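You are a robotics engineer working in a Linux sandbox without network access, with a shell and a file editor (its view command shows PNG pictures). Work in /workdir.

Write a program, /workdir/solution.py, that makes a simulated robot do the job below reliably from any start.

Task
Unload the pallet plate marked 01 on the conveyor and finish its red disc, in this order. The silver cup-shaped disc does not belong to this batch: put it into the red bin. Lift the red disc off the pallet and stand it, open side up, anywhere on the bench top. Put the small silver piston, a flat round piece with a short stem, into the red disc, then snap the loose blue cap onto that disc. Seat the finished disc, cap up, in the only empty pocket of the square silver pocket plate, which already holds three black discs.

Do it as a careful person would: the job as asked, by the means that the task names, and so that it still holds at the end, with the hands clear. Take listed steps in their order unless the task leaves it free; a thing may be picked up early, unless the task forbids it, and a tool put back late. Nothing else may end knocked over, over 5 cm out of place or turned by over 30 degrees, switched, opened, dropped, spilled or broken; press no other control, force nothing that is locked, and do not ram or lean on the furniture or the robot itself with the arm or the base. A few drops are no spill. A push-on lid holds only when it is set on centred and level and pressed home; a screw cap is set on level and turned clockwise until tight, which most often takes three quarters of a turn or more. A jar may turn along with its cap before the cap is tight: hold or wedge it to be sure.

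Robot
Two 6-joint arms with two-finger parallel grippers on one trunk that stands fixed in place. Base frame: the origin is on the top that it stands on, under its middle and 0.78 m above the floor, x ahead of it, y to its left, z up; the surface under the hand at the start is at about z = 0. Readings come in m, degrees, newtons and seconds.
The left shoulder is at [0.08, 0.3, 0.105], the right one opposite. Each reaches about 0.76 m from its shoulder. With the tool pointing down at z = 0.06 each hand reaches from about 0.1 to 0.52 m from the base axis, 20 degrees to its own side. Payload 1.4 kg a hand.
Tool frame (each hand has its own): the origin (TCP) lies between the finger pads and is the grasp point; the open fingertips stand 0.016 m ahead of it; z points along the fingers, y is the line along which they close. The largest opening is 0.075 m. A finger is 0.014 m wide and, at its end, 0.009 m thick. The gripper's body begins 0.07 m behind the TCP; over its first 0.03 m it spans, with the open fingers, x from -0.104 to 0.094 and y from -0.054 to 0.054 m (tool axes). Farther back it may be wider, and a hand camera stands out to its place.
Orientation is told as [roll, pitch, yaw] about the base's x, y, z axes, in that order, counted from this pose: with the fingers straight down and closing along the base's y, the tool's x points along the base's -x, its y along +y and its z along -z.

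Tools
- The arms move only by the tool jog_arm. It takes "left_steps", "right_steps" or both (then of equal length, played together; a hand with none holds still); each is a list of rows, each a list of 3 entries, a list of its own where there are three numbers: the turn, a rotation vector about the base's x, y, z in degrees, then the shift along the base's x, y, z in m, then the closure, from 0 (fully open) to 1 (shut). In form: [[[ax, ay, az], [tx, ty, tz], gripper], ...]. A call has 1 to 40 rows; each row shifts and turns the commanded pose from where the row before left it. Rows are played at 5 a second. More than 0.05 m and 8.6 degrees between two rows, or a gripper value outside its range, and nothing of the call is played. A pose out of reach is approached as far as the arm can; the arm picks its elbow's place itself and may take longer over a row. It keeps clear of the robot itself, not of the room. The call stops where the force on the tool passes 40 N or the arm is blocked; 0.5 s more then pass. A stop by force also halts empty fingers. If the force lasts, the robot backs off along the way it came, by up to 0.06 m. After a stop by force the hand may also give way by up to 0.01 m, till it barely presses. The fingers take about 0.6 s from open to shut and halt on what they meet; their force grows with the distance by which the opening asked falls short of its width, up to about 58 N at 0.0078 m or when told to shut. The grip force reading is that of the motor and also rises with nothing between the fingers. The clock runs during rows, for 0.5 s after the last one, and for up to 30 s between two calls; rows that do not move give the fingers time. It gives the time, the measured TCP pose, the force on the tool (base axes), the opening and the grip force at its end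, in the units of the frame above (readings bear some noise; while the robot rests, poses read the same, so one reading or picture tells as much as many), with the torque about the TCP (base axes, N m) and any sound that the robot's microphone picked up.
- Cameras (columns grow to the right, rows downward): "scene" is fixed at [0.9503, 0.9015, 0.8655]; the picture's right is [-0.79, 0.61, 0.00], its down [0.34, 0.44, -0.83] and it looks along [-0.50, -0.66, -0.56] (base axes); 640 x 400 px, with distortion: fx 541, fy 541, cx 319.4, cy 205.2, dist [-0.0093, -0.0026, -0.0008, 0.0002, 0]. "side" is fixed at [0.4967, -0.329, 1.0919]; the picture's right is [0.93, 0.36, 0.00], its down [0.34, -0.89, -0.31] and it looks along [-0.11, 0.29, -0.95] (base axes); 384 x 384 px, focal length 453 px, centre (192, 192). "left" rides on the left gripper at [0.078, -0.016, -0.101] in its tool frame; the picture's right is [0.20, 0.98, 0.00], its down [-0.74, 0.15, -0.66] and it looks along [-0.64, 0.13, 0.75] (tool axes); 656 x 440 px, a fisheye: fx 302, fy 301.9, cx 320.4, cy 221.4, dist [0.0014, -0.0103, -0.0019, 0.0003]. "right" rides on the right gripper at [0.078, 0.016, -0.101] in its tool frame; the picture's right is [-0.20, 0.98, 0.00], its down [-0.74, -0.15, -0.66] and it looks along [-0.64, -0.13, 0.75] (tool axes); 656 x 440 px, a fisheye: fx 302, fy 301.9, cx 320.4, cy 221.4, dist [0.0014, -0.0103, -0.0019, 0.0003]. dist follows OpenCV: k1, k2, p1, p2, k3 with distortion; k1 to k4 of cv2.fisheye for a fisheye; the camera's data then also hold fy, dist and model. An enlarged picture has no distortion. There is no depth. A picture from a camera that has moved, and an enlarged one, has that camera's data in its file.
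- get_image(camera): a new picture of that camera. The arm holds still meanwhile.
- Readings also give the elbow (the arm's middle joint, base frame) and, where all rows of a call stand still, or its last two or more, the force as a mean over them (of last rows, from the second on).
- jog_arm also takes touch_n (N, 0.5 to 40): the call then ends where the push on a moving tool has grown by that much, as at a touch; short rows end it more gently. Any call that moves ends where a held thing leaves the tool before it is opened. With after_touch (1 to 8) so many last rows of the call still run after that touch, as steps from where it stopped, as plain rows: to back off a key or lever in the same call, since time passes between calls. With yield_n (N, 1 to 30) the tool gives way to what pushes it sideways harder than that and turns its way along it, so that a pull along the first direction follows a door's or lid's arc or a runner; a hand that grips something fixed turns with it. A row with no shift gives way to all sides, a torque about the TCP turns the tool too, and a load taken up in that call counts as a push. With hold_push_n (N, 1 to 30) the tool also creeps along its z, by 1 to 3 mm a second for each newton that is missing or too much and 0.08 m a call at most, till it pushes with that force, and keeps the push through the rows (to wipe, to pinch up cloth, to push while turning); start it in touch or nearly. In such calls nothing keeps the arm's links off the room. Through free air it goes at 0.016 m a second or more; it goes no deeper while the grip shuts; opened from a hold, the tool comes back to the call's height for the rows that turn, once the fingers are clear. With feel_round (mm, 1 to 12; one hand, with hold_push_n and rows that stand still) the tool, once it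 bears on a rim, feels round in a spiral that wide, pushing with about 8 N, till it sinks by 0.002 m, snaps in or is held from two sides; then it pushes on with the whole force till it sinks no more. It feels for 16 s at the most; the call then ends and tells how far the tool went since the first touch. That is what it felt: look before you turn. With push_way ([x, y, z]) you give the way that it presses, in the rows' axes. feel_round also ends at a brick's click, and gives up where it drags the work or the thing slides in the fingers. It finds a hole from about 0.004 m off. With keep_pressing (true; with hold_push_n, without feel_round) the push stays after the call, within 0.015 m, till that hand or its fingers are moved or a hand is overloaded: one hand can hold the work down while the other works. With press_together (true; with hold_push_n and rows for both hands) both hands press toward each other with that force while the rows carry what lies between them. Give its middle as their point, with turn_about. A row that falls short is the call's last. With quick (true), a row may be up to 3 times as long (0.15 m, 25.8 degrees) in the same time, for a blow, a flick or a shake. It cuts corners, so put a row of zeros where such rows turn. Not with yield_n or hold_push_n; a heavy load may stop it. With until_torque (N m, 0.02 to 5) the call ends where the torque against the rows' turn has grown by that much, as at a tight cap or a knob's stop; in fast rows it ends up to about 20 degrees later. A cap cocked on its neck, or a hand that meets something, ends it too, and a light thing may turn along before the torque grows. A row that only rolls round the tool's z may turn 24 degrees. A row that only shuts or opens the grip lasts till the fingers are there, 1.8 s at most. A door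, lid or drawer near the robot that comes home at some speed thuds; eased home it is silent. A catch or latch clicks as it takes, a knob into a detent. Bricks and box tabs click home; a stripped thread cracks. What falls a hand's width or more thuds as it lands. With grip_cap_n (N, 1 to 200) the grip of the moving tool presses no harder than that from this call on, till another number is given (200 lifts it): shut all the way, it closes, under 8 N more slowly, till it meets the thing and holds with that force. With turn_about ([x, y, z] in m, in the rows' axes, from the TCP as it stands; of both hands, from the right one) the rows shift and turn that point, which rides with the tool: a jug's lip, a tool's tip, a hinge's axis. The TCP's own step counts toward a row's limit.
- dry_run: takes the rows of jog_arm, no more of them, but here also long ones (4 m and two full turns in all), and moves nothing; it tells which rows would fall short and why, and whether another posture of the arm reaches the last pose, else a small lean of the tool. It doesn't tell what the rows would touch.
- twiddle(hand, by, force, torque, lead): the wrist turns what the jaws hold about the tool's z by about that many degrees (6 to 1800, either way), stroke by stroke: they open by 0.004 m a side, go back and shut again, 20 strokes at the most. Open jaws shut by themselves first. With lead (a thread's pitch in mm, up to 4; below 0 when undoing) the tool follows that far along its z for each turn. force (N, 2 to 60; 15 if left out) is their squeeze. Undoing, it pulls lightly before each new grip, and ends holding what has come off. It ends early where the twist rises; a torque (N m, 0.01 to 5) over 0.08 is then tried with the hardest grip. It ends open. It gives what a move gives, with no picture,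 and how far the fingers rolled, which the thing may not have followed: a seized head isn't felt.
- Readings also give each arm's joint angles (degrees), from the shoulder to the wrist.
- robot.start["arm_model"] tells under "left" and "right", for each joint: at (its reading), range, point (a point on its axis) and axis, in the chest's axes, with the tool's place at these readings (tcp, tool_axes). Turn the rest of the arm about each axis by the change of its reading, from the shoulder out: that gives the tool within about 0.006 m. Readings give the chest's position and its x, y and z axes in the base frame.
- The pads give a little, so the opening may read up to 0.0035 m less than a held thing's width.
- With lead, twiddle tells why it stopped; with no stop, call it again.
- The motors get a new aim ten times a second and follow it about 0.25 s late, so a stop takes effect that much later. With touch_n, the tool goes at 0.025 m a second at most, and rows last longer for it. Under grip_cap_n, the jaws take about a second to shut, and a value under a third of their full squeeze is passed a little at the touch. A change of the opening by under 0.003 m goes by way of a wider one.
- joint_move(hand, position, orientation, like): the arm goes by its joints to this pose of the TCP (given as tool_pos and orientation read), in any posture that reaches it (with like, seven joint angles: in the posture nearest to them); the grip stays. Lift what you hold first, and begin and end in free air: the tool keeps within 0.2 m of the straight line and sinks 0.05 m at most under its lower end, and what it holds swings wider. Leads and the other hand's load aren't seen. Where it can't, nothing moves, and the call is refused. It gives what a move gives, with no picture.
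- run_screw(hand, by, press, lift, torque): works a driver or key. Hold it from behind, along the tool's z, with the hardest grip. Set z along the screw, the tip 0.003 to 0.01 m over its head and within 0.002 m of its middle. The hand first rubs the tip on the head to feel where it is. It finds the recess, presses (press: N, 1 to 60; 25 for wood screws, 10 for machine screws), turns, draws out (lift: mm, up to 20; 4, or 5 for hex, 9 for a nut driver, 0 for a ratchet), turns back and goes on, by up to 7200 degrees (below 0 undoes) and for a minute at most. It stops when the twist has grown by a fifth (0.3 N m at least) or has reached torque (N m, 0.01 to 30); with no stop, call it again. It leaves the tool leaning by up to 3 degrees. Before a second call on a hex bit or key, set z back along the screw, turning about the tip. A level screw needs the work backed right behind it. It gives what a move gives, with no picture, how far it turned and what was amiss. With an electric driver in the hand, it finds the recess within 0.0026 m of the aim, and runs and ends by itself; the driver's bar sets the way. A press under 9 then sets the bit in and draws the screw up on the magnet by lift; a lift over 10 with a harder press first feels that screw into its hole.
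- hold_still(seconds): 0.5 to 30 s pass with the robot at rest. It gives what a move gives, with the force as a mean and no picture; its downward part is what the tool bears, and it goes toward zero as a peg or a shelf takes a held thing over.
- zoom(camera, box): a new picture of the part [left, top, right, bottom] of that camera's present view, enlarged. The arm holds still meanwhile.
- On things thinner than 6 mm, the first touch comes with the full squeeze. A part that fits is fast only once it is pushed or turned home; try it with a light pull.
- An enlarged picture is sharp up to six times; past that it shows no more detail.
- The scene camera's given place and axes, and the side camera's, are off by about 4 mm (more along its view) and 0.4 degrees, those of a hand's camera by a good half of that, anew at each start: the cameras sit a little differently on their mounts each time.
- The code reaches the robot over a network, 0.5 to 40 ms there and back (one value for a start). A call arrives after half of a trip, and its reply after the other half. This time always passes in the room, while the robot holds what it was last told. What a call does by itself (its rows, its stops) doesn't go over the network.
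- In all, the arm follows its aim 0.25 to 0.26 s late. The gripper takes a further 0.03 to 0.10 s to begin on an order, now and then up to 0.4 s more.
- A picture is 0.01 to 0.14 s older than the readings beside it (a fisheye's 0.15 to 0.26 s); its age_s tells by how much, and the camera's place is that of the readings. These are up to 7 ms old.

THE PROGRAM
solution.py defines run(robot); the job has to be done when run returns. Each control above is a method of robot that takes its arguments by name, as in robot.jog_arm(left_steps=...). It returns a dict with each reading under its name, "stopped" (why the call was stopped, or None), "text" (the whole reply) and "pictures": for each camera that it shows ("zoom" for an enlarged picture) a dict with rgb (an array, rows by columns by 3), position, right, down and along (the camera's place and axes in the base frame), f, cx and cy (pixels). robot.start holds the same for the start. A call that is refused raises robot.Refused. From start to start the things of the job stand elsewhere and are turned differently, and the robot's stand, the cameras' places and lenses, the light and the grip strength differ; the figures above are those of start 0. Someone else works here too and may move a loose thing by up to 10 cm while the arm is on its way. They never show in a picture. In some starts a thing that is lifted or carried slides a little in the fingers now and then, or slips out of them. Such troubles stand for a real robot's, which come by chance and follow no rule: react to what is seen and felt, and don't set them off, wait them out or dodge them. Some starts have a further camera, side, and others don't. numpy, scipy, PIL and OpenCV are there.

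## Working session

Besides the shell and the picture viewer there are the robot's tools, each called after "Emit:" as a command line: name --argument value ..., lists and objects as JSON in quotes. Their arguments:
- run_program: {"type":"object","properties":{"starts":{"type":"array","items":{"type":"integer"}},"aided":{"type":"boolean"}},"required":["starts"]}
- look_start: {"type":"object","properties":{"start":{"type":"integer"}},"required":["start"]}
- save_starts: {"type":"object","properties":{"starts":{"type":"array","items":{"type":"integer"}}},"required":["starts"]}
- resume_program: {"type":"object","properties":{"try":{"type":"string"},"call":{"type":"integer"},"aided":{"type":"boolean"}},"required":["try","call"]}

Start 0 reads:
time_s: 0.0
left_tool_pos: [0.3997, 0.2969, 0.118]
left_orientation: [-0.4, -0.5, 0.2]
left_force: [0.2, 0.1, 0.7]
left_ft_torque: [-0.01, -0.01, -0.01]
left_gripper_width: 0.0749
left_finger_force: 0.1
left_joint angles: [0.3, 24.6, 0.0, 76.1, 78.8, 89.6, 0.5]
left_elbow: [0.1891, 0.3004, 0.3486]
right_tool_pos: [0.3989, -0.2979, 0.131]
right_orientation: [0.2, -0.3, -0.2]
right_force: [-1.7, -0.5, -0.3]
right_ft_torque: [0.05, -0.01, 0.01]
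right_gripper_width: 0.075
right_finger_force: 0.0
right_joint angles: [0.2, 24.8, 0.0, 72.8, 82.1, 89.8, 0.4]
right_elbow: [0.1899, -0.2995, 0.344]
chest position: [0.0002, 0.0, 0.1051]
chest axes: [[1.0, 0.0, 0.0], [0.0, 1.0, 0.0], [0.0, 0.0, 1.0]]
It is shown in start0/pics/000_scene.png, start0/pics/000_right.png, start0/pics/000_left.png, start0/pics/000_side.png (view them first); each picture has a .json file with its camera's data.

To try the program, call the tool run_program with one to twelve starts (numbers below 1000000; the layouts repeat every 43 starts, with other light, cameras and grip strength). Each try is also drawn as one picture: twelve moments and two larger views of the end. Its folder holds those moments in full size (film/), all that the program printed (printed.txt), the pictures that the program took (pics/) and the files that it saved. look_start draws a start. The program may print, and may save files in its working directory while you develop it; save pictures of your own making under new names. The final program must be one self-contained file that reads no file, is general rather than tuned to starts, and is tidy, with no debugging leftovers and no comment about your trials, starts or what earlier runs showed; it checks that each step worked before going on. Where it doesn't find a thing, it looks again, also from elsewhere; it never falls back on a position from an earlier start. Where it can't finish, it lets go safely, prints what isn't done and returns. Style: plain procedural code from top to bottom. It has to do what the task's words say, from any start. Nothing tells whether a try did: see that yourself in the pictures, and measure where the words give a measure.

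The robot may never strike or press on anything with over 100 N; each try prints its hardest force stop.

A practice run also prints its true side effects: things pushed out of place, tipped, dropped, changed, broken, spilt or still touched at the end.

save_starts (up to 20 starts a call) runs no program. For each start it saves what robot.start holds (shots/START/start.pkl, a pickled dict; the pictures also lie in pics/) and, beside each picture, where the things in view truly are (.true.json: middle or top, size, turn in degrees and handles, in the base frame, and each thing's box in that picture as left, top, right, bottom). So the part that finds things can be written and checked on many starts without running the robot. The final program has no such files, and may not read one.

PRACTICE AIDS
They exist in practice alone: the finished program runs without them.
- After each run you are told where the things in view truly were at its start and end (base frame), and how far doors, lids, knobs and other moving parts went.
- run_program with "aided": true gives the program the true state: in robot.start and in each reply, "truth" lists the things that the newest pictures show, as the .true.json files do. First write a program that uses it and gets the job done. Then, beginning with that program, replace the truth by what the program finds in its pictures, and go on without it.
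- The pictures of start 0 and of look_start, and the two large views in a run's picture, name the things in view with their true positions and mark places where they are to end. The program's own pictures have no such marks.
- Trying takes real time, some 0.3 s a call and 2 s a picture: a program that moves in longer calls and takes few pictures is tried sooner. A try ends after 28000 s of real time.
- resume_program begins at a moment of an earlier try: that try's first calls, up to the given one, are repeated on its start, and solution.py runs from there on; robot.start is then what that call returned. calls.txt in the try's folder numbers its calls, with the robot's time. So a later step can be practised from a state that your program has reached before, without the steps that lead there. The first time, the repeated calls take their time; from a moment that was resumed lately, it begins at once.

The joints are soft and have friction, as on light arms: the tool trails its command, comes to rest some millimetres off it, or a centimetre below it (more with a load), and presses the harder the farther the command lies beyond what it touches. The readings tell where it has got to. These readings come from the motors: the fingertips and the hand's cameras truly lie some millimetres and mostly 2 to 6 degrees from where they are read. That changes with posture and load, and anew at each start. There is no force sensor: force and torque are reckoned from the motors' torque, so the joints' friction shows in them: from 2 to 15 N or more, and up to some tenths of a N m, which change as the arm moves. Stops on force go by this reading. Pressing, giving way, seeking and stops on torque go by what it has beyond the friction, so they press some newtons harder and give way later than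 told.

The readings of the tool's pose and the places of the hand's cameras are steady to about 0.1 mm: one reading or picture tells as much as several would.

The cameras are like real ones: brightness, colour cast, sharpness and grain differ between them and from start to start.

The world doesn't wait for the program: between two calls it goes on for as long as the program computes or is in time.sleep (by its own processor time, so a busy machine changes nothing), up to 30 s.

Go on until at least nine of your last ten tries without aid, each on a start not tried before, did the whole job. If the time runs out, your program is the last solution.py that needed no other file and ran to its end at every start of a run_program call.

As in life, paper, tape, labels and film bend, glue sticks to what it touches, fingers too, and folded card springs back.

```bash
cd /workdir; ls -laR . | head -60; nproc; free -g; python3 -c "import numpy, scipy, cv2, PIL; print(numpy.__version__, scipy.__version__, cv2.__version__, PIL.__version__)"
```

```text
.:
total 16
drwxr-xr-x  4 agent agent 4096 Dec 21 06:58 .
drwxr-xr-x 22 root  root  4096 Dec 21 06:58 ..
drwxr-xr-x  2 agent agent 4096 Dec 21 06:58 pics
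drwxr-xr-x  3 agent agent 4096 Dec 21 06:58 start0

./pics:
total 8
drwxr-xr-x 2 agent agent 4096 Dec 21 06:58 .
drwxr-xr-x 4 agent agent 4096 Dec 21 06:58 ..

./start0:
total 12
drwxr-xr-x 3 agent agent 4096 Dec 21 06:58 .
drwxr-xr-x 4 agent agent 4096 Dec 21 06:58 ..
drwxr-xr-x 2 agent agent 4096 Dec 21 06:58 pics

./start0/pics:
total 1300
drwxr-xr-x 2 agent agent   4096 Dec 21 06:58 .
drwxr-xr-x 3 agent agent   4096 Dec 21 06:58 ..
-rw-r--r-- 1 agent agent    276 Jan  1  1970 000_left.json
-rw-r--r-- 1 agent agent 372036 Jan  1  1970 000_left.png
-rw-r--r-- 1 agent agent    274 Jan  1  1970 000_right.json
-rw-r--r-- 1 agent agent 354772 Jan  1  1970 000_right.png
-rw-r--r-- 1 agent agent    278 Jan  1  1970 000_scene.json
-rw-r--r-- 1 agent agent 348055 Jan  1  1970 000_scene.png
-rw-r--r-- 1 agent agent    196 Jan  1  1970 000_side.json
-rw-r--r-- 1 agent agent 226333 Jan  1  1970 000_side.png
2
               total        used        free      shared  buff/cache   available
Mem:               3           0           3           0           0           3
Swap:              0           0           0
2.3.5 1.16.1 4.12.0 12.3.0
```

View /workdir/start0/pics/000_scene.png

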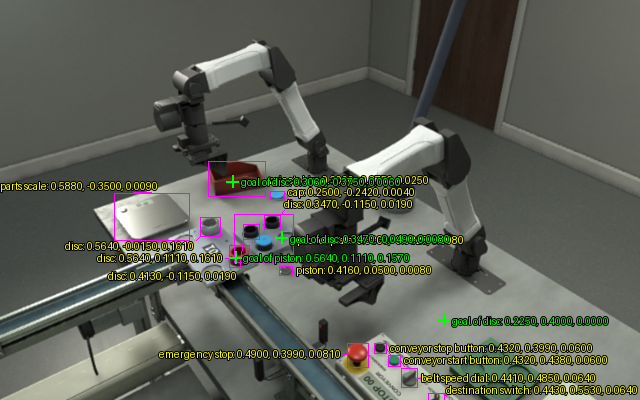

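View /workdir/start0/pics/000_right.png

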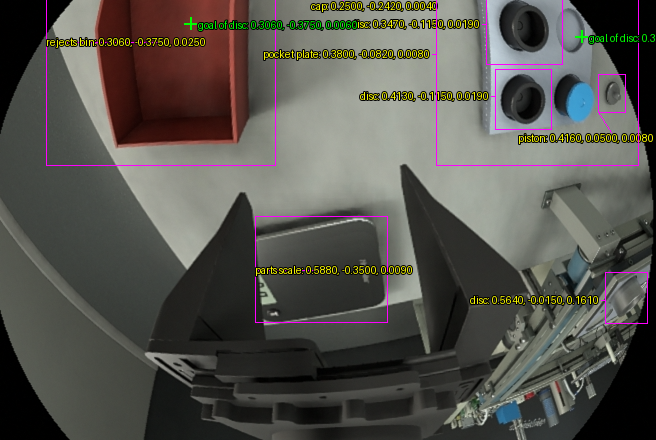

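View /workdir/start0/pics/000_left.png

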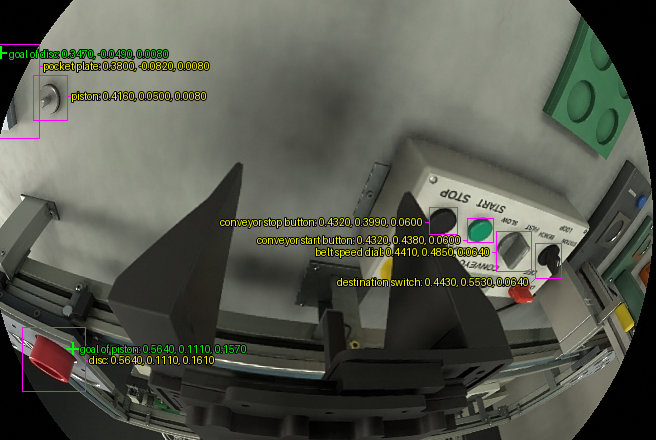

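View /workdir/start0/pics/000_side.png

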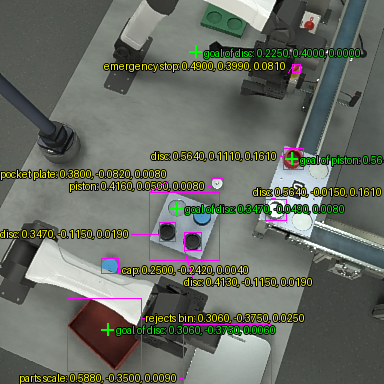

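Emit:
save_starts --starts '[0,1,2,3,4,5,6,7,8,9,10,11,12,13,14,15,16,17,18,19]'

```text
shots/0: start.pkl, pics/000_scene.true.json, pics/000_right.true.json, pics/000_left.true.json, pics/000_side.true.json
shots/1: start.pkl, pics/000_scene.true.json, pics/000_right.true.json, pics/000_left.true.json, pics/000_side.true.json
shots/2: start.pkl, pics/000_scene.true.json, pics/000_right.true.json, pics/000_left.true.json, pics/000_side.true.json
shots/3: start.pkl, pics/000_scene.true.json, pics/000_right.true.json, pics/000_left.true.json, pics/000_side.true.json
shots/4: start.pkl, pics/000_scene.true.json, pics/000_right.true.json, pics/000_left.true.json, pics/000_side.true.json
shots/5: start.pkl, pics/000_scene.true.json, pics/000_right.true.json, pics/000_left.true.json, pics/000_side.true.json
shots/6: start.pkl, pics/000_scene.true.json, pics/000_right.true.json, pics/000_left.true.json, pics/000_side.true.json
shots/7: start.pkl, pics/000_scene.true.json, pics/000_right.true.json, pics/000_left.true.json, pics/000_side.true.json
shots/8: start.pkl, pics/000_scene.true.json, pics/000_right.true.json, pics/000_left.true.json, pics/000_side.true.json
shots/9: start.pkl, pics/000_scene.true.json, pics/000_right.true.json, pics/000_left.true.json, pics/000_side.true.json
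shots/10: start.pkl, pics/000_scene.true.json, pics/000_right.true.json, pics/000_left.true.json, pics/000_side.true.json
shots/11: start.pkl, pics/000_scene.true.json, pics/000_right.true.json, pics/000_left.true.json, pics/000_side.true.json
shots/12: start.pkl, pics/000_scene.true.json, pics/000_right.true.json, pics/000_left.true.json, pics/000_side.true.json
shots/13: start.pkl, pics/000_scene.true.json, pics/000_right.true.json, pics/000_left.true.json, pics/000_side.true.json
shots/14: start.pkl, pics/000_scene.true.json, pics/000_right.true.json, pics/000_left.true.json, pics/000_side.true.json
shots/15: start.pkl, pics/000_scene.true.json, pics/000_right.true.json, pics/000_left.true.json, pics/000_side.true.json
shots/16: start.pkl, pics/000_scene.true.json, pics/000_right.true.json, pics/000_left.true.json, pics/000_side.true.json
shots/17: start.pkl, pics/000_scene.true.json, pics/000_right.true.json, pics/000_left.true.json, pics/000_side.true.json
shots/18: start.pkl, pics/000_scene.true.json, pics/000_right.true.json, pics/000_left.true.json, pics/000_side.true.json
shots/19: start.pkl, pics/000_scene.true.json, pics/000_right.true.json, pics/000_left.true.json, pics/000_side.true.json
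```

```bash
cd /workdir; cat start0/pics/*.json; ls -R shots | head -40
```

```text
{"position": [0.3201, 0.2808, 0.2189], "right": [-0.2047, 0.9787, -0.0087], "down": [0.7331, 0.1592, 0.6612], "along": [0.6486, 0.1291, -0.7501], "f": 302.0, "cx": 320.4, "cy": 221.4, "fy": 301.9, "dist": [0.0014, -0.0103, -0.0019, 0.0003], "model": "fisheye", "age_s": 0.252}{"position": [0.3201, -0.281, 0.2315], "right": [0.2082, 0.9781, 0.0041], "down": [0.735, -0.1592, 0.6592], "along": [0.6454, -0.1343, -0.752], "f": 302.0, "cx": 320.4, "cy": 221.4, "fy": 301.9, "dist": [0.0014, -0.0103, -0.0019, 0.0003], "model": "fisheye", "age_s": 0.221}{"position": [0.9503, 0.9015, 0.8655], "right": [-0.7946, 0.6072, 0.0], "down": [0.3398, 0.4447, -0.8287], "along": [-0.5032, -0.6585, -0.5597], "f": 541.0, "cx": 319.4, "cy": 205.2, "fy": 541.0, "dist": [-0.0093, -0.0026, -0.0008, 0.0002, 0], "model": "radial", "age_s": 0.033}{"position": [0.4967, -0.329, 1.0919], "right": [0.933, 0.3599, 0.0], "down": [0.3418, -0.8859, -0.3135], "along": [-0.1128, 0.2925, -0.9496], "f": 453.0, "cx": 192.0, "cy": 192.0, "age_s": 0.025}shots:
0
1
10
11
12
13
14
15
16
17
18
19
2
3
4
5
6
7
8
9

shots/0:
pics
start.pkl

shots/0/pics:
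000_left.json
000_left.png
000_left.true.json
000_right.json
000_right.png
000_right.true.json
000_scene.json
000_scene.png
000_scene.true.json
000_side.json
000_side.png
000_side.true.json
```

Emit:
save_starts --starts '[20,21,22,23,24,25,26,27,28,29]'

```text
shots/20: start.pkl, pics/000_scene.true.json, pics/000_right.true.json, pics/000_left.true.json, pics/000_side.true.json
shots/21: start.pkl, pics/000_scene.true.json, pics/000_right.true.json, pics/000_left.true.json, pics/000_side.true.json
shots/22: start.pkl, pics/000_scene.true.json, pics/000_right.true.json, pics/000_left.true.json, pics/000_side.true.json
shots/23: start.pkl, pics/000_scene.true.json, pics/000_right.true.json, pics/000_left.true.json, pics/000_side.true.json
shots/24: start.pkl, pics/000_scene.true.json, pics/000_right.true.json, pics/000_left.true.json, pics/000_side.true.json
shots/25: start.pkl, pics/000_scene.true.json, pics/000_right.true.json, pics/000_left.true.json, pics/000_side.true.json
shots/26: start.pkl, pics/000_scene.true.json, pics/000_right.true.json, pics/000_left.true.json, pics/000_side.true.json
shots/27: start.pkl, pics/000_scene.true.json, pics/000_right.true.json, pics/000_left.true.json, pics/000_side.true.json
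shots/28: start.pkl, pics/000_scene.true.json, pics/000_right.true.json, pics/000_left.true.json, pics/000_side.true.json
shots/29: start.pkl, pics/000_scene.true.json, pics/000_right.true.json, pics/000_left.true.json, pics/000_side.true.json
```

```bash
cd /workdir; cat shots/0/pics/000_scene.true.json; echo; cat shots/0/pics/000_side.true.json; echo; python3 -c "
import pickle
s=pickle.load(open('shots/0/start.pkl','rb'))
for k,v in s.items():
    if k=='pictures':
        for c,p in v.items(): print(c,{a:(b if a!='rgb' else b.shape) for a,b in p.items()})
    else: print(k,repr(v))
"
```

```text
{"time_s": 0.0, "things": [{"name": "disc", "centre": [0.564, -0.015, 0.161], "size": [0.04, 0.04, 0.025], "yaw": 0.0, "tilt": 0, "foot_top_z": [0.149, 0.174], "box": [200, 217, 220, 236]}, {"name": "rejects bin", "centre": [0.306, -0.375, 0.025], "size": [0.15, 0.1, 0.05], "yaw": 162.0, "tilt": 0, "foot_top_z": [0.0, 0.05], "box": [208, 161, 265, 196]}, {"name": "disc", "centre": [0.564, 0.111, 0.161], "size": [0.04, 0.04, 0.025], "yaw": 0.0, "tilt": 0, "foot_top_z": [0.149, 0.174], "box": [229, 245, 249, 267]}, {"name": "work bench", "top": [0.225, 0.4, 0.0], "size": [0.57, 1.76], "yaw": 0.0}, {"name": "piston", "centre": [0.416, 0.05, 0.008], "size": [0.029, 0.029, 0.016], "yaw": 5.0, "tilt": 0, "foot_top_z": [0.0, 0.016], "box": [279, 266, 292, 275]}, {"name": "silver plate second pocket", "top": [0.347, -0.049, 0.008], "size": [0.044, 0.044], "yaw": 0.0}, {"name": "conveyor stop button", "centre": [0.432, 0.399, 0.06], "handles": [[0.432, 0.399, 0.063]], "moves": "slides", "axis": [0.0, 0.0, -1.0], "now": -0.0, "shut_open": [0.0, 0.004], "box": [374, 343, 386, 353]}, {"name": "emergency stop", "centre": [0.49, 0.399, 0.081], "handles": [[0.49, 0.399, 0.086]], "moves":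 "slides", "axis": [0.0, 0.0, -1.0], "now": 0.0, "shut_open": [0.0, 0.008], "box": [347, 343, 368, 367]}, {"name": "conveyor start button", "centre": [0.432, 0.438, 0.06], "handles": [[0.432, 0.438, 0.063]], "moves": "slides", "axis": [0.0, 0.0, -1.0], "now": -0.0, "shut_open": [0.0, 0.004], "box": [388, 355, 400, 366]}, {"name": "belt speed dial", "centre": [0.441, 0.485, 0.064], "handles": [[0.441, 0.485, 0.069]], "moves": "turns", "axis": [0.0, 0.0, -1.0], "pivot": [0.441, 0.485, 0.055], "now": 0.0, "shut_open": [-45.0, 45.0], "box": [401, 368, 417, 387]}, {"name": "cap", "centre": [0.25, -0.242, 0.004], "size": [0.04, 0.04, 0.008], "yaw": 0.0, "tilt": 0, "foot_top_z": [0.0, 0.008], "box": [270, 191, 284, 199]}, {"name": "disc", "centre": [0.413, -0.115, 0.019], "size": [0.04, 0.04, 0.021], "yaw": 0.0, "tilt": 0, "foot_top_z": [0.008, 0.029], "box": [243, 224, 259, 239]}, {"name": "disc", "centre": [0.347, -0.115, 0.019], "size": [0.04, 0.04, 0.022], "yaw": 0.0, "tilt": 0, "foot_top_z": [0.008, 0.031], "box": [264, 215, 280, 229]}, {"name": "parts scale", "centre": [0.588, -0.35, 0.009], "size": [0.16, 0.17, 0.018], "yaw": 0.0, "tilt": 0, "foot_top_z": [0.0, 0.018], "box": [114, 193, 189, 240]}, {"name": "pocket plate", "centre": [0.38, -0.082, 0.008], "size": [0.132, 0.132, 0.015], "yaw": 0.0, "tilt": 0, "foot_top_z": [0.0, 0.015], "box": [234, 214, 293, 262]}, {"name": "destination switch", "centre": [0.443, 0.553, 0.064], "handles": [[0.443, 0.553, 0.069]], "moves": "turns", "axis": [0.0, 0.0, -1.0], "pivot": [0.443, 0.553, 0.055], "now": -45.0, "shut_open": [-45.0, 45.0], "box": [428, 393, 444, 411]}]}
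{"time_s": 0.0, "things": [{"name": "disc", "centre": [0.564, -0.015, 0.161], "size": [0.04, 0.04, 0.025], "yaw": 0.0, "tilt": 0, "foot_top_z": [0.149, 0.174], "box": [265, 199, 286, 220]}, {"name": "rejects bin", "centre": [0.306, -0.375, 0.025], "size": [0.15, 0.1, 0.05], "yaw": 162.0, "tilt": 0, "foot_top_z": [0.0, 0.05], "box": [67, 298, 141, 371]}, {"name": "disc", "centre": [0.564, 0.111, 0.161], "size": [0.04, 0.04, 0.025], "yaw": 0.0, "tilt": 0, "foot_top_z": [0.149, 0.174], "box": [283, 148, 303, 169]}, {"name": "work bench", "top": [0.225, 0.4, 0.0], "size": [0.57, 1.76], "yaw": 0.0}, {"name": "piston", "centre": [0.416, 0.05, 0.008], "size": [0.029, 0.029, 0.016], "yaw": 5.0, "tilt": 0, "foot_top_z": [0.0, 0.016], "box": [211, 178, 223, 189]}, {"name": "silver plate second pocket", "top": [0.347, -0.049, 0.008], "size": [0.044, 0.044], "yaw": 0.0}, {"name": "conveyor stop button", "centre": [0.432, 0.399, 0.06], "handles": [[0.432, 0.399, 0.063]], "moves": "slides", "axis": [0.0, 0.0, -1.0], "now": -0.0, "shut_open": [0.0, 0.004]}, {"name": "emergency stop", "centre": [0.49, 0.399, 0.081], "handles": [[0.49, 0.399, 0.086]], "moves": "slides", "axis": [0.0, 0.0, -1.0], "now": 0.0, "shut_open": [0.0, 0.008], "box": [292, 64, 300, 72]}, {"name": "conveyor start button", "centre": [0.432, 0.438, 0.06], "handles": [[0.432, 0.438, 0.063]], "moves": "slides", "axis": [0.0, 0.0, -1.0], "now": -0.0, "shut_open": [0.0, 0.004]}, {"name": "belt speed dial", "centre": [0.441, 0.485, 0.064], "handles": [[0.441, 0.485, 0.069]], "moves": "turns", "axis": [0.0, 0.0, -1.0], "pivot": [0.441, 0.485, 0.055], "now": 0.0, "shut_open": [-45.0, 45.0]}, {"name": "cap", "centre": [0.25, -0.242, 0.004], "size": [0.04, 0.04, 0.008], "yaw": 0.0, "tilt": 0, "foot_top_z": [0.0, 0.008], "box":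 [101, 258, 118, 273]}, {"name": "disc", "centre": [0.413, -0.115, 0.019], "size": [0.04, 0.04, 0.021], "yaw": 0.0, "tilt": 0, "foot_top_z": [0.008, 0.029], "box": [184, 232, 201, 250]}, {"name": "disc", "centre": [0.347, -0.115, 0.019], "size": [0.04, 0.04, 0.022], "yaw": 0.0, "tilt": 0, "foot_top_z": [0.008, 0.031], "box": [159, 222, 175, 241]}, {"name": "parts scale", "centre": [0.588, -0.35, 0.009], "size": [0.16, 0.17, 0.018], "yaw": 0.0, "tilt": 0, "foot_top_z": [0.0, 0.018], "box": [183, 324, 271, 384]}, {"name": "pocket plate", "centre": [0.38, -0.082, 0.008], "size": [0.132, 0.132, 0.015], "yaw": 0.0, "tilt": 0, "foot_top_z": [0.0, 0.015], "box": [149, 192, 219, 260]}, {"name": "destination switch", "centre": [0.443, 0.553, 0.064], "handles": [[0.443, 0.553, 0.069]], "moves": "turns", "axis": [0.0, 0.0, -1.0], "pivot": [0.443, 0.553, 0.055], "now": -45.0, "shut_open": [-45.0, 45.0]}]}
stopped None
text 'time_s: 0.0\nleft_tool_pos: [0.3997, 0.2969, 0.118]\nleft_orientation: [-0.4, -0.5, 0.2]\nleft_force: [0.2, 0.1, 0.7]\nleft_ft_torque: [-0.01, -0.01, -0.01]\nleft_gripper_width: 0.0749\nleft_finger_force: 0.1\nleft_joint angles: [0.3, 24.6, 0.0, 76.1, 78.8, 89.6, 0.5]\nleft_elbow: [0.1891, 0.3004, 0.3486]\nright_tool_pos: [0.3989, -0.2979, 0.131]\nright_orientation: [0.2, -0.3, -0.2]\nright_force: [-1.7, -0.5, -0.3]\nright_ft_torque: [0.05, -0.01, 0.01]\nright_gripper_width: 0.075\nright_finger_force: 0.0\nright_joint angles: [0.2, 24.8, 0.0, 72.8, 82.1, 89.8, 0.4]\nright_elbow: [0.1899, -0.2995, 0.344]\nchest position: [0.0002, 0.0, 0.1051]\nchest axes: [[1.0, 0.0, 0.0], [0.0, 1.0, 0.0], [0.0, 0.0, 1.0]]'
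time_s 0.0
left_tool_pos [0.3997, 0.2969, 0.118]
left_orientation [-0.4, -0.5, 0.2]
left_force [0.2, 0.1, 0.7]
left_ft_torque [-0.01, -0.01, -0.01]
left_gripper_width 0.0749
left_finger_force 0.1
left_joint angles [0.3, 24.6, 0.0, 76.1, 78.8, 89.6, 0.5]
left_elbow [0.1891, 0.3004, 0.3486]
right_tool_pos [0.3989, -0.2979, 0.131]
right_orientation [0.2, -0.3, -0.2]
right_force [-1.7, -0.5, -0.3]
right_ft_torque [0.05, -0.01, 0.01]
right_gripper_width 0.075
right_finger_force 0.0
right_joint angles [0.2, 24.8, 0.0, 72.8, 82.1, 89.8, 0.4]
right_elbow [0.1899, -0.2995, 0.344]
chest position [0.0002, 0.0, 0.1051]
chest axes [[1.0, 0.0, 0.0], [0.0, 1.0, 0.0], [0.0, 0.0, 1.0]]
scene {'position': array([0.9503, 0.9015, 0.8655]), 'right': array([-0.7946,  0.6072,  0.    ]), 'down': array([ 0.3398,  0.4447, -0.8287]), 'along': array([-0.5032, -0.6585, -0.5597]), 'f': 541.0, 'cx': 319.4, 'cy': 205.2, 'fy': 541.0, 'dist': array([-0.0093, -0.0026, -0.0008,  0.0002,  0.    ]), 'model': 'radial', 'age_s': 0.033, 'rgb': (400, 640, 3)}
right {'position': array([ 0.3201, -0.281 ,  0.2315]), 'right': array([0.2082, 0.9781, 0.0041]), 'down': array([ 0.735 , -0.1592,  0.6592]), 'along': array([ 0.6454, -0.1343, -0.752 ]), 'f': 302.0, 'cx': 320.4, 'cy': 221.4, 'fy': 301.9, 'dist': array([ 0.0014, -0.0103, -0.0019,  0.0003]), 'model': 'fisheye', 'age_s': 0.221, 'rgb': (440, 656, 3)}
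left {'position': array([0.3201, 0.2808, 0.2189]), 'right': array([-0.2047,  0.9787, -0.0087]), 'down': array([0.7331, 0.1592, 0.6612]), 'along': array([ 0.6486,  0.1291, -0.7501]), 'f': 302.0, 'cx': 320.4, 'cy': 221.4, 'fy': 301.9, 'dist': array([ 0.0014, -0.0103, -0.0019,  0.0003]), 'model': 'fisheye', 'age_s': 0.252, 'rgb': (440, 656, 3)}
side {'position': array([ 0.4967, -0.329 ,  1.0919]), 'right': array([0.933 , 0.3599, 0.    ]), 'down': array([ 0.3418, -0.8859, -0.3135]), 'along': array([-0.1128,  0.2925, -0.9496]), 'f': 453.0, 'cx': 192.0, 'cy': 192.0, 'age_s': 0.025, 'rgb': (384, 384, 3)}
arm_model {'left': {'at': [0.25, 24.58, 0.0, 76.11, 78.82, 89.62, 0.46], 'range': [[-148.0, 173.0], [-88.0, 118.0], [0.0, 0.0], [2.0, 175.0], [-88.0, 88.0], [2.0, 178.0], [-118.0, 118.0]], 'point': [[0.06, 0.3, -0.0409], [0.08, 0.2999, 0.0], [0.08, 0.2999, 0.0], [0.1898, 0.2994, 0.2401], [0.4417, 0.2983, 0.2536], [0.4818, 0.2981, 0.18], [0.4426, 0.2981, 0.1443]], 'axis': [[0.0, 0.0, -1.0], [0.0044, 1.0, 0.0], [0.0, 0.0, 0.0], [0.0044, 1.0, 0.0], [0.0044, 1.0, 0.0], [1.0, -0.0044, 0.0086], [-0.0085, 0.0067, 0.9999]], 'slides': [False, False, False, False, False, False, False], 'tcp': [0.3997, 0.297, 0.013], 'tool_axes': [[-1.0, -0.0036, -0.0085], [-0.0035, 1.0, -0.0067], [0.0085, -0.0067, -0.9999]]}, 'right': {'at': [0.2, 24.85, 0.0, 72.8, 82.08, 89.79, 0.41], 'range': [[-148.0, 173.0], [-88.0, 118.0], [0.0, 0.0], [2.0, 175.0], [-88.0, 88.0], [2.0, 178.0], [-118.0, 118.0]], 'point': [[0.06, -0.3, -0.0409], [0.08, -0.2999, 0.0], [0.08, -0.2999, 0.0], [0.1909, -0.2995, 0.2396], [0.4417, -0.2987, 0.2665], [0.4816, -0.2986, 0.1927], [0.4423, -0.2986, 0.1572]], 'axis': [[0.0, 0.0, 1.0], [-0.0034, 1.0, 0.0], [0.0, 0.0, 0.0], [-0.0034, 1.0, 0.0], [-0.0034, 1.0, 0.0], [-1.0, -0.0034, -0.0049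], [0.0049, 0.0038, -1.0]], 'slides': [False, False, False, False, False, False, False], 'tcp': [0.3989, -0.2979, 0.026], 'tool_axes': [[-1.0, 0.0037, -0.0048], [0.0037, 1.0, 0.0038], [0.0049, 0.0038, -1.0]]}}
```

```bash
cd /workdir; mkdir -p dev; cat > dev/lay.py <<'E'
import json,glob,pickle,os
for s in range(43):
    if not os.path.exists(f'shots/{s}'): continue
    T={}
    for f in glob.glob(f'shots/{s}/pics/*.true.json'):
        for t in json.load(open(f))['things']:
            p=t.get('centre',t.get('top'))
            T[(t['name'],tuple(p))]=t
    st=pickle.load(open(f'shots/{s}/start.pkl','rb'))
    print('==',s,list(st['pictures']),st['pictures']['scene']['position'],st['left_tool_pos'],st['right_tool_pos'])
    out=[]
    for (n,p),t in sorted(T.items()):
        if any(k in n for k in ['button','dial','switch','bench']): continue
        out.append(f"{n.replace('silver plate ','')[:8]}{list(p)}"+(f"y{t['yaw']:.0f}" if t.get('yaw') else '')+(f"h{t['size'][2]}" if n=='disc' else ''))
    print('  ',' '.join(out).replace(', ',','))
E
python3 dev/lay.py
```

```text
== 0 ['scene', 'right', 'left', 'side'] [0.9503 0.9015 0.8655] [0.3997, 0.2969, 0.118] [0.3989, -0.2979, 0.131]
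   cap[0.25,-0.242,0.004] disc[0.347,-0.115,0.019]h0.022 disc[0.413,-0.115,0.019]h0.021 disc[0.564,-0.015,0.161]h0.025 disc[0.564,0.111,0.161]h0.025 emergenc[0.49,0.399,0.081] parts sc[0.588,-0.35,0.009] piston[0.416,0.05,0.008]y5 pocket p[0.38,-0.082,0.008] rejects [0.306,-0.375,0.025]y162 second p[0.347,-0.049,0.008]
== 1 ['scene', 'right', 'left', 'side'] [0.9153 0.4758 0.8069] [0.3979, 0.2977, 0.1359] [0.3985, -0.2978, 0.1311]
   cap[0.433,-0.07,0.004] cap[0.596,0.123,0.031] disc[0.564,-0.015,0.161]h0.025 disc[0.564,0.111,0.161]h0.025 emergenc[0.49,0.399,0.081] parts sc[0.588,-0.35,0.009] piston[0.404,0.262,0.008]y-87 rejects [0.479,-0.17,0.025]y171 second p[0.53,0.123,0.008]
== 2 ['scene', 'right', 'left', 'side'] [-0.0378  0.5451  0.7791] [0.3985, 0.2975, 0.1318] [0.3986, -0.2972, 0.1312]
   cap[0.25,-0.249,0.004] disc[0.347,-0.122,0.019]h0.022 disc[0.413,-0.122,0.019]h0.021 disc[0.564,-0.065,0.161]h0.025 disc[0.564,0.061,0.161]h0.025 emergenc[0.49,0.349,0.081] piston[0.278,0.037,0.008]y115 pocket p[0.38,-0.089,0.008] rejects [0.384,-0.297,0.025]y-100 second p[0.347,-0.056,0.008]
== 3 ['scene', 'right', 'left', 'side'] [ 1.4266 -0.1445  0.9006] [0.398, 0.297, 0.1315] [0.3995, -0.298, 0.1305]
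   cap[0.447,-0.22,0.004] disc[0.544,-0.093,0.019]h0.022 disc[0.564,-0.165,0.161]h0.025 disc[0.564,-0.039,0.161]h0.025 disc tra[0.265,0.4,0.008] emergenc[0.49,0.249,0.081] pallet g[0.471,0.5,0.135] piston[0.414,0.201,0.008]y81 rejects [0.567,-0.34,0.025] second p[0.544,-0.027,0.008]
== 4 ['scene', 'right', 'left', 'side'] [-0.668   0.7181  1.3259] [0.3997, 0.2972, 0.1159] [0.3988, -0.2971, 0.1309]
   cap[0.25,-0.107,0.004] cap[0.413,0.086,0.031] disc[0.413,0.086,0.019]h0.022 disc[0.564,-0.015,0.161]h0.025 disc[0.564,0.111,0.161]h0.025 emergenc[0.49,0.399,0.081] parts sc[0.588,-0.35,0.009] piston[0.257,0.314,0.008]y-152 pocket p[0.38,0.053,0.008] rejects [0.422,-0.331,0.025]y-94 second p[0.347,0.086,0.008]
== 5 ['scene', 'right', 'left', 'side'] [ 0.8855 -0.423   0.7298] [0.3983, 0.2974, 0.1336] [0.3984, -0.2982, 0.1311]
   cap[0.36,0.073,0.031] disc[0.36,0.073,0.019]h0.022 disc[0.564,-0.065,0.161]h0.025 disc[0.564,0.061,0.161]h0.025 disc tra[0.265,0.5,0.008] emergenc[0.49,0.349,0.081] parts sc[0.588,-0.4,0.009] piston[0.206,0.074,0.008]y1 rejects [0.383,-0.287,0.025]y-49 second p[0.294,0.073,0.008]
== 6 ['scene', 'right', 'left', 'side'] [ 1.0452 -0.0049  0.6393] [0.3997, 0.2971, 0.1151] [0.3995, -0.2975, 0.1307]
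   cap[0.413,0.166,0.031] disc[0.413,0.1,0.019]h0.021 disc[0.413,0.166,0.019]h0.022 disc[0.564,-0.115,0.161]h0.025 disc[0.564,0.011,0.161]h0.025 emergenc[0.49,0.299,0.081] piston[0.244,0.232,0.008]y3 pocket p[0.38,0.133,0.008] rejects [0.428,-0.161,0.025]y-63 second p[0.347,0.166,0.008]
== 7 ['scene', 'right', 'left', 'side'] [ 0.682  -0.6521  0.7044] [0.3987, 0.2977, 0.1292] [0.3974, -0.2977, 0.1313]
   cap[0.426,-0.12,0.004] cap[0.589,0.073,0.031] disc[0.564,-0.065,0.161]h0.025 disc[0.564,0.061,0.161]h0.025 disc tra[0.265,0.5,0.008] emergenc[0.49,0.349,0.081] parts sc[0.588,-0.4,0.009] piston[0.396,0.22,0.008]y-156 rejects [0.546,-0.24,0.025] second p[0.523,0.073,0.008]
== 8 ['scene', 'right', 'left', 'side'] [-0.4241 -0.7653  1.4331] [0.3987, 0.297, 0.1238] [0.3976, -0.298, 0.1315]
   cap[0.25,-0.171,0.004] disc[0.413,-0.044,0.019]h0.021 disc[0.564,-0.065,0.161]h0.025 disc[0.564,0.061,0.161]h0.025 disc tra[0.265,0.5,0.008] emergenc[0.49,0.349,0.081] parts sc[0.588,-0.4,0.009] piston[0.42,0.16,0.008]y-77 rejects [0.412,-0.277,0.025]y-70 second p[0.347,0.022,0.008]
== 9 ['scene', 'right', 'left', 'side'] [0.9004 0.3266 0.829 ] [0.3979, 0.2975, 0.1319] [0.3989, -0.297, 0.1311]
   cap[0.352,0.173,0.031] disc[0.286,0.107,0.019]h0.022 disc[0.352,0.107,0.019]h0.021 disc[0.352,0.173,0.019]h0.022 disc[0.564,0.035,0.161]h0.025 disc[0.564,0.161,0.161]h0.025 emergenc[0.49,0.449,0.081] parts sc[0.588,-0.3,0.009] piston[0.256,0.392,0.008]y-75 pocket p[0.319,0.14,0.008] rejects [0.216,-0.159,0.025]y-134 second p[0.286,0.173,0.008]
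== 10 ['scene', 'right', 'left', 'side'] [ 0.6795 -0.9644  0.8976] [0.3984, 0.2973, 0.132] [0.3993, -0.2973, 0.131]
   cap[0.413,0.158,0.031] disc[0.347,0.092,0.019]h0.022 disc[0.413,0.092,0.019]h0.021 disc[0.413,0.158,0.019]h0.022 disc[0.564,-0.015,0.161]h0.025 disc[0.564,0.111,0.161]h0.025 emergenc[0.49,0.399,0.081] parts sc[0.588,-0.35,0.009] piston[0.339,0.34,0.008]y-172 pocket p[0.38,0.125,0.008] rejects [0.302,-0.265,0.025]y123 second p[0.347,0.158,0.008]
== 11 ['scene', 'right', 'left', 'side'] [ 0.7636 -0.7042  0.7082] [0.3973, 0.2976, 0.1324] [0.3995, -0.2973, 0.1307]
   cap[0.305,-0.17,0.004] disc[0.564,-0.115,0.161]h0.025 disc[0.564,0.011,0.161]h0.025 disc tra[0.265,0.45,0.008] emergenc[0.49,0.299,0.081] pallet g[0.471,0.55,0.135] parts sc[0.588,-0.45,0.009] piston[0.331,0.123,0.008]y127 rejects [0.424,-0.369,0.025]y-91 second p[0.402,0.023,0.008]
== 12 ['scene', 'right', 'left', 'side'] [0.7236 0.2606 0.8608] [0.3988, 0.2972, 0.132] [0.3992, -0.2975, 0.131]
   cap[0.363,0.096,0.031] disc[0.514,-0.215,0.161]h0.025 disc[0.514,-0.089,0.161]h0.025 disc tra[0.215,0.35,0.008] emergenc[0.44,0.199,0.081] pallet g[0.421,0.45,0.135] pallet p[0.545,-0.152,0.13] piston[0.185,0.092,0.008]y66 rejects [0.401,-0.179,0.025]y-56 second p[0.297,0.096,0.008]
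== 13 ['scene', 'right', 'left', 'side'] [ 0.8862 -0.1238  0.9261] [0.399, 0.2969, 0.1307] [0.3994, -0.2973, 0.131]
   cap[0.389,-0.12,0.004] cap[0.552,0.073,0.031] disc[0.564,-0.065,0.161]h0.025 disc[0.564,0.061,0.161]h0.025 disc tra[0.265,0.5,0.008] emergenc[0.49,0.349,0.081] parts sc[0.588,-0.4,0.009] piston[0.302,0.264,0.008]y-64 rejects [0.509,-0.24,0.025] second p[0.486,0.073,0.008]
== 14 ['scene', 'right', 'left', 'side'] [0.8672 0.3339 0.8482] [0.3992, 0.2973, 0.1328] [0.3978, -0.2979, 0.1315]
   cap[0.2,-0.202,0.004] disc[0.363,-0.075,0.019]h0.021 disc[0.514,-0.015,0.161]h0.025 disc[0.514,0.111,0.161]h0.025 emergenc[0.44,0.399,0.081] parts sc[0.538,-0.35,0.009] piston[0.213,0.172,0.008]y-23 rejects [0.26,-0.333,0.025]y-112 second p[0.297,-0.009,0.008]
== 15 ['scene', 'right', 'left', 'side'] [ 0.1826 -0.5321  0.906 ] [0.3968, 0.2975, 0.1336] [0.3993, -0.2976, 0.1309]
   cap[0.313,-0.12,0.004] cap[0.476,0.073,0.031] disc[0.476,0.073,0.019]h0.022 disc[0.564,-0.065,0.161]h0.025 disc[0.564,0.061,0.161]h0.025 emergenc[0.49,0.349,0.081] parts sc[0.588,-0.4,0.009] piston[0.41,0.185,0.008]y-68 rejects [0.395,-0.278,0.025]y65 second p[0.41,0.073,0.008]
== 16 ['scene', 'right', 'left', 'side'] [ 0.4499 -0.6537  0.793 ] [0.399, 0.2975, 0.1219] [0.3988, -0.2982, 0.1309]
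   cap[0.413,0.171,0.031] disc[0.347,0.105,0.019]h0.022 disc[0.413,0.105,0.019]h0.021 disc[0.413,0.171,0.019]h0.022 disc[0.564,-0.065,0.161]h0.025 disc[0.564,0.061,0.161]h0.025 emergenc[0.49,0.349,0.081] piston[0.33,0.368,0.008]y-139 pocket p[0.38,0.138,0.008] rejects [0.371,-0.28,0.025]y89 second p[0.347,0.171,0.008]
== 17 ['scene', 'right', 'left', 'side'] [ 0.8696 -0.7032  1.1667] [0.3997, 0.2973, 0.1192] [0.3988, -0.2975, 0.131]
   cap[0.25,-0.202,0.004] disc[0.564,-0.265,0.161]h0.025 disc[0.564,-0.139,0.161]h0.025 disc tra[0.265,0.3,0.008] emergenc[0.49,0.149,0.081] pallet g[0.471,0.4,0.135] pallet p[0.595,-0.202,0.13] piston[0.162,0.093,0.008]y163 rejects [0.224,-0.336,0.025]y110 second p[0.347,-0.009,0.008]
== 18 ['scene', 'right', 'left', 'side'] [ 0.8236 -0.5485  0.6527] [0.3968, 0.2973, 0.1329] [0.3981, -0.2979, 0.1312]
   cap[0.47,0.123,0.031] disc[0.47,0.123,0.019]h0.022 disc[0.514,-0.015,0.161]h0.025 disc[0.514,0.111,0.161]h0.025 emergenc[0.44,0.399,0.081] parts sc[0.538,-0.35,0.009] piston[0.391,0.197,0.008]y-110 pocket p[0.437,0.09,0.008] rejects [0.445,-0.127,0.025]y-82 second p[0.404,0.123,0.008]
== 19 ['scene', 'right', 'left', 'side'] [-0.3609 -0.7073  1.0072] [0.3984, 0.2976, 0.1352] [0.3994, -0.298, 0.1309]
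   cap[0.25,-0.199,0.004] disc[0.347,-0.072,0.019]h0.022 disc[0.413,-0.072,0.019]h0.021 disc[0.564,-0.065,0.161]h0.025 disc[0.564,0.061,0.161]h0.025 emergenc[0.49,0.349,0.081] parts sc[0.588,-0.4,0.009] piston[0.223,0.121,0.008]y115 rejects [0.37,-0.338,0.025]y55 second p[0.347,-0.006,0.008]
== 20 ['scene', 'right', 'left', 'side'] [-0.0642  0.4794  0.8564] [0.3978, 0.297, 0.1322] [0.398, -0.2978, 0.1311]
   cap[0.279,0.073,0.031] disc[0.279,0.073,0.019]h0.022 disc[0.564,-0.065,0.161]h0.025 disc[0.564,0.061,0.161]h0.025 disc tra[0.265,0.5,0.008] emergenc[0.49,0.349,0.081] parts sc[0.588,-0.4,0.009] piston[0.116,0.122,0.008]y100 rejects [0.28,-0.295,0.025]y-26 second p[0.213,0.073,0.008]
== 21 ['scene', 'right', 'left', 'side'] [0.9395 0.0148 0.8358] [0.3988, 0.2969, 0.1314] [0.3982, -0.2975, 0.1308]
   cap[0.25,-0.144,0.004] cap[0.413,0.049,0.031] disc[0.564,-0.165,0.161]h0.025 disc[0.564,-0.039,0.161]h0.025 disc tra[0.265,0.4,0.008] emergenc[0.49,0.249,0.081] pallet g[0.471,0.5,0.135] piston[0.175,0.226,0.008]y-51 rejects [0.418,-0.306,0.025]y29 second p[0.347,0.049,0.008]
== 22 ['scene', 'right', 'left', 'side'] [-0.1754 -0.7265  1.0585] [0.3993, 0.2969, 0.1264] [0.3978, -0.2975, 0.1308]
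   cap[0.288,-0.12,0.004] cap[0.451,0.073,0.031] disc[0.451,0.073,0.019]h0.022 disc[0.564,-0.065,0.161]h0.025 disc[0.564,0.061,0.161]h0.025 emergenc[0.49,0.349,0.081] parts sc[0.588,-0.4,0.009] piston[0.204,0.166,0.008]y-62 rejects [0.365,-0.276,0.025]y64 second p[0.385,0.073,0.008]
== 23 ['scene', 'right', 'left', 'side'] [ 0.8409 -0.5582  0.8334] [0.3984, 0.2974, 0.136] [0.3994, -0.2975, 0.1307]
   cap[0.25,-0.167,0.004] disc[0.347,-0.04,0.019]h0.022 disc[0.413,-0.04,0.019]h0.021 disc[0.564,-0.015,0.161]h0.025 disc[0.564,0.111,0.161]h0.025 emergenc[0.49,0.399,0.081] parts sc[0.588,-0.35,0.009] piston[0.377,0.104,0.008]y-96 rejects [0.334,-0.395,0.025]y-111 second p[0.347,0.026,0.008]
== 24 ['scene', 'right', 'left', 'side'] [ 0.2183 -0.5356  0.9071] [0.3973, 0.2979, 0.1221] [0.3996, -0.2979, 0.1308]
   cap[0.366,-0.12,0.004] cap[0.529,0.073,0.031] disc[0.564,-0.065,0.161]h0.025 disc[0.564,0.061,0.161]h0.025 disc tra[0.265,0.5,0.008] emergenc[0.49,0.349,0.081] parts sc[0.588,-0.4,0.009] piston[0.301,0.234,0.008]y-63 rejects [0.343,-0.265,0.025]y-52 second p[0.463,0.073,0.008]
== 25 ['scene', 'right', 'left', 'side'] [0.7836 0.4901 0.8468] [0.3983, 0.2972, 0.1316] [0.398, -0.2971, 0.1308]
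   cap[0.25,-0.214,0.004] disc[0.347,-0.087,0.019]h0.022 disc[0.413,-0.087,0.019]h0.021 disc[0.564,-0.015,0.161]h0.025 disc[0.564,0.111,0.161]h0.025 parts sc[0.588,-0.35,0.009] piston[0.357,0.055,0.008]y-21 pocket p[0.38,-0.054,0.008] rejects [0.318,-0.359,0.025]y178 second p[0.347,-0.021,0.008]
== 26 ['scene', 'right', 'left', 'side'] [-0.0494  0.3955  0.8705] [0.3998, 0.2972, 0.1175] [0.3991, -0.2979, 0.1311]
   cap[0.25,-0.152,0.004] cap[0.413,0.041,0.031] disc[0.564,-0.065,0.161]h0.025 disc[0.564,0.061,0.161]h0.025 disc tra[0.265,0.5,0.008] emergenc[0.49,0.349,0.081] parts sc[0.588,-0.4,0.009] piston[0.278,0.121,0.008]y153 rejects [0.465,-0.227,0.025]y-169 second p[0.347,0.041,0.008]
== 27 ['scene', 'right', 'left', 'side'] [ 0.8322 -0.9016  0.8056] [0.397, 0.2983, 0.132] [0.159, -0.5393, 0.1309]
   cap[0.192,-0.42,0.004] disc[0.564,-0.365,0.161]h0.025 disc[0.564,-0.239,0.161]h0.025 disc tra[0.265,0.2,0.008] emergenc[0.49,0.049,0.081] pallet g[0.471,0.3,0.135] piston[0.221,-0.058,0.008]y180 rejects [0.186,-0.616,0.025]y-124 second p[0.289,-0.227,0.008]
== 28 ['scene', 'right', 'left', 'side'] [-0.1135  0.4148  0.8778] [0.3977, 0.2974, 0.1314] [0.4, -0.2975, 0.1308]
   cap[0.25,-0.172,0.004] disc[0.347,-0.045,0.019]h0.022 disc[0.413,-0.045,0.019]h0.021 disc[0.564,-0.015,0.161]h0.025 disc[0.564,0.111,0.161]h0.025 emergenc[0.49,0.399,0.081] parts sc[0.588,-0.35,0.009] piston[0.318,0.094,0.008]y139 rejects [0.405,-0.27,0.025]y131 second p[0.347,0.021,0.008]
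== 29 ['scene', 'right', 'left', 'side'] [0.7403 0.4001 0.9364] [0.3978, 0.2971, 0.1317] [0.3994, -0.2974, 0.1311]
   cap[0.417,-0.12,0.004] cap[0.58,0.073,0.031] disc[0.564,-0.065,0.161]h0.025 disc[0.564,0.061,0.161]h0.025 disc tra[0.265,0.5,0.008] emergenc[0.49,0.349,0.081] parts sc[0.588,-0.4,0.009] piston[0.426,0.139,0.008]y-43 rejects [0.419,-0.251,0.025]y105 second p[0.514,0.073,0.008]
```

Emit:
save_starts --starts '[30,31,32,33,34,35,36,37,38,39,40,41,42]'

```text
shots/30: start.pkl, pics/000_scene.true.json, pics/000_right.true.json, pics/000_left.true.json, pics/000_side.true.json
shots/31: start.pkl, pics/000_scene.true.json, pics/000_right.true.json, pics/000_left.true.json, pics/000_side.true.json
shots/32: start.pkl, pics/000_scene.true.json, pics/000_right.true.json, pics/000_left.true.json, pics/000_side.true.json
shots/33: start.pkl, pics/000_scene.true.json, pics/000_right.true.json, pics/000_left.true.json, pics/000_side.true.json
shots/34: start.pkl, pics/000_scene.true.json, pics/000_right.true.json, pics/000_left.true.json, pics/000_side.true.json
shots/35: start.pkl, pics/000_scene.true.json, pics/000_right.true.json, pics/000_left.true.json, pics/000_side.true.json
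shots/36: start.pkl, pics/000_scene.true.json, pics/000_right.true.json, pics/000_left.true.json, pics/000_side.true.json
shots/37: start.pkl, pics/000_scene.true.json, pics/000_right.true.json, pics/000_left.true.json, pics/000_side.true.json
shots/38: start.pkl, pics/000_scene.true.json, pics/000_right.true.json, pics/000_left.true.json, pics/000_side.true.json
shots/39: start.pkl, pics/000_scene.true.json, pics/000_right.true.json, pics/000_left.true.json, pics/000_side.true.json
shots/40: start.pkl, pics/000_scene.true.json, pics/000_right.true.json, pics/000_left.true.json, pics/000_side.true.json
shots/41: start.pkl, pics/000_scene.true.json, pics/000_right.true.json, pics/000_left.true.json, pics/000_side.true.json
shots/42: start.pkl, pics/000_scene.true.json, pics/000_right.true.json, pics/000_left.true.json, pics/000_side.true.json
```

```bash
cd /workdir; cat > dev/mont.py <<'E'
import sys,pickle,numpy as np,cv2
cam=sys.argv[1]; out=sys.argv[2]; cols=int(sys.argv[3]); ss=[int(a) for a in sys.argv[4:]]
ims=[]
for s in ss:
    st=pickle.load(open(f'shots/{s}/start.pkl','rb'))
    if cam not in st['pictures']: continue
    im=st['pictures'][cam]['rgb'][:,:,::-1].copy()
    cv2.putText(im,str(s),(5,20),0,0.7,(0,255,255),2)
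    ims.append(im)
H=max(i.shape[0] for i in ims);W=max(i.shape[1] for i in ims)
ims=[cv2.copyMakeBorder(i,0,H-i.shape[0],0,W-i.shape[1],0) for i in ims]
while len(ims)%cols: ims.append(np.zeros_like(ims[0]))
cv2.imwrite(out,np.vstack([np.hstack(ims[i:i+cols]) for i in range(0,len(ims),cols)]))
E
mkdir -p tmp; python3 dev/mont.py scene tmp/m1.png 3 0 1 2 3 4 5 6 7 8; python3 dev/mont.py side tmp/m2.png 4 0 1 2 3 4 5 6 7 8 9 10 11
```

```text
(no output)
```

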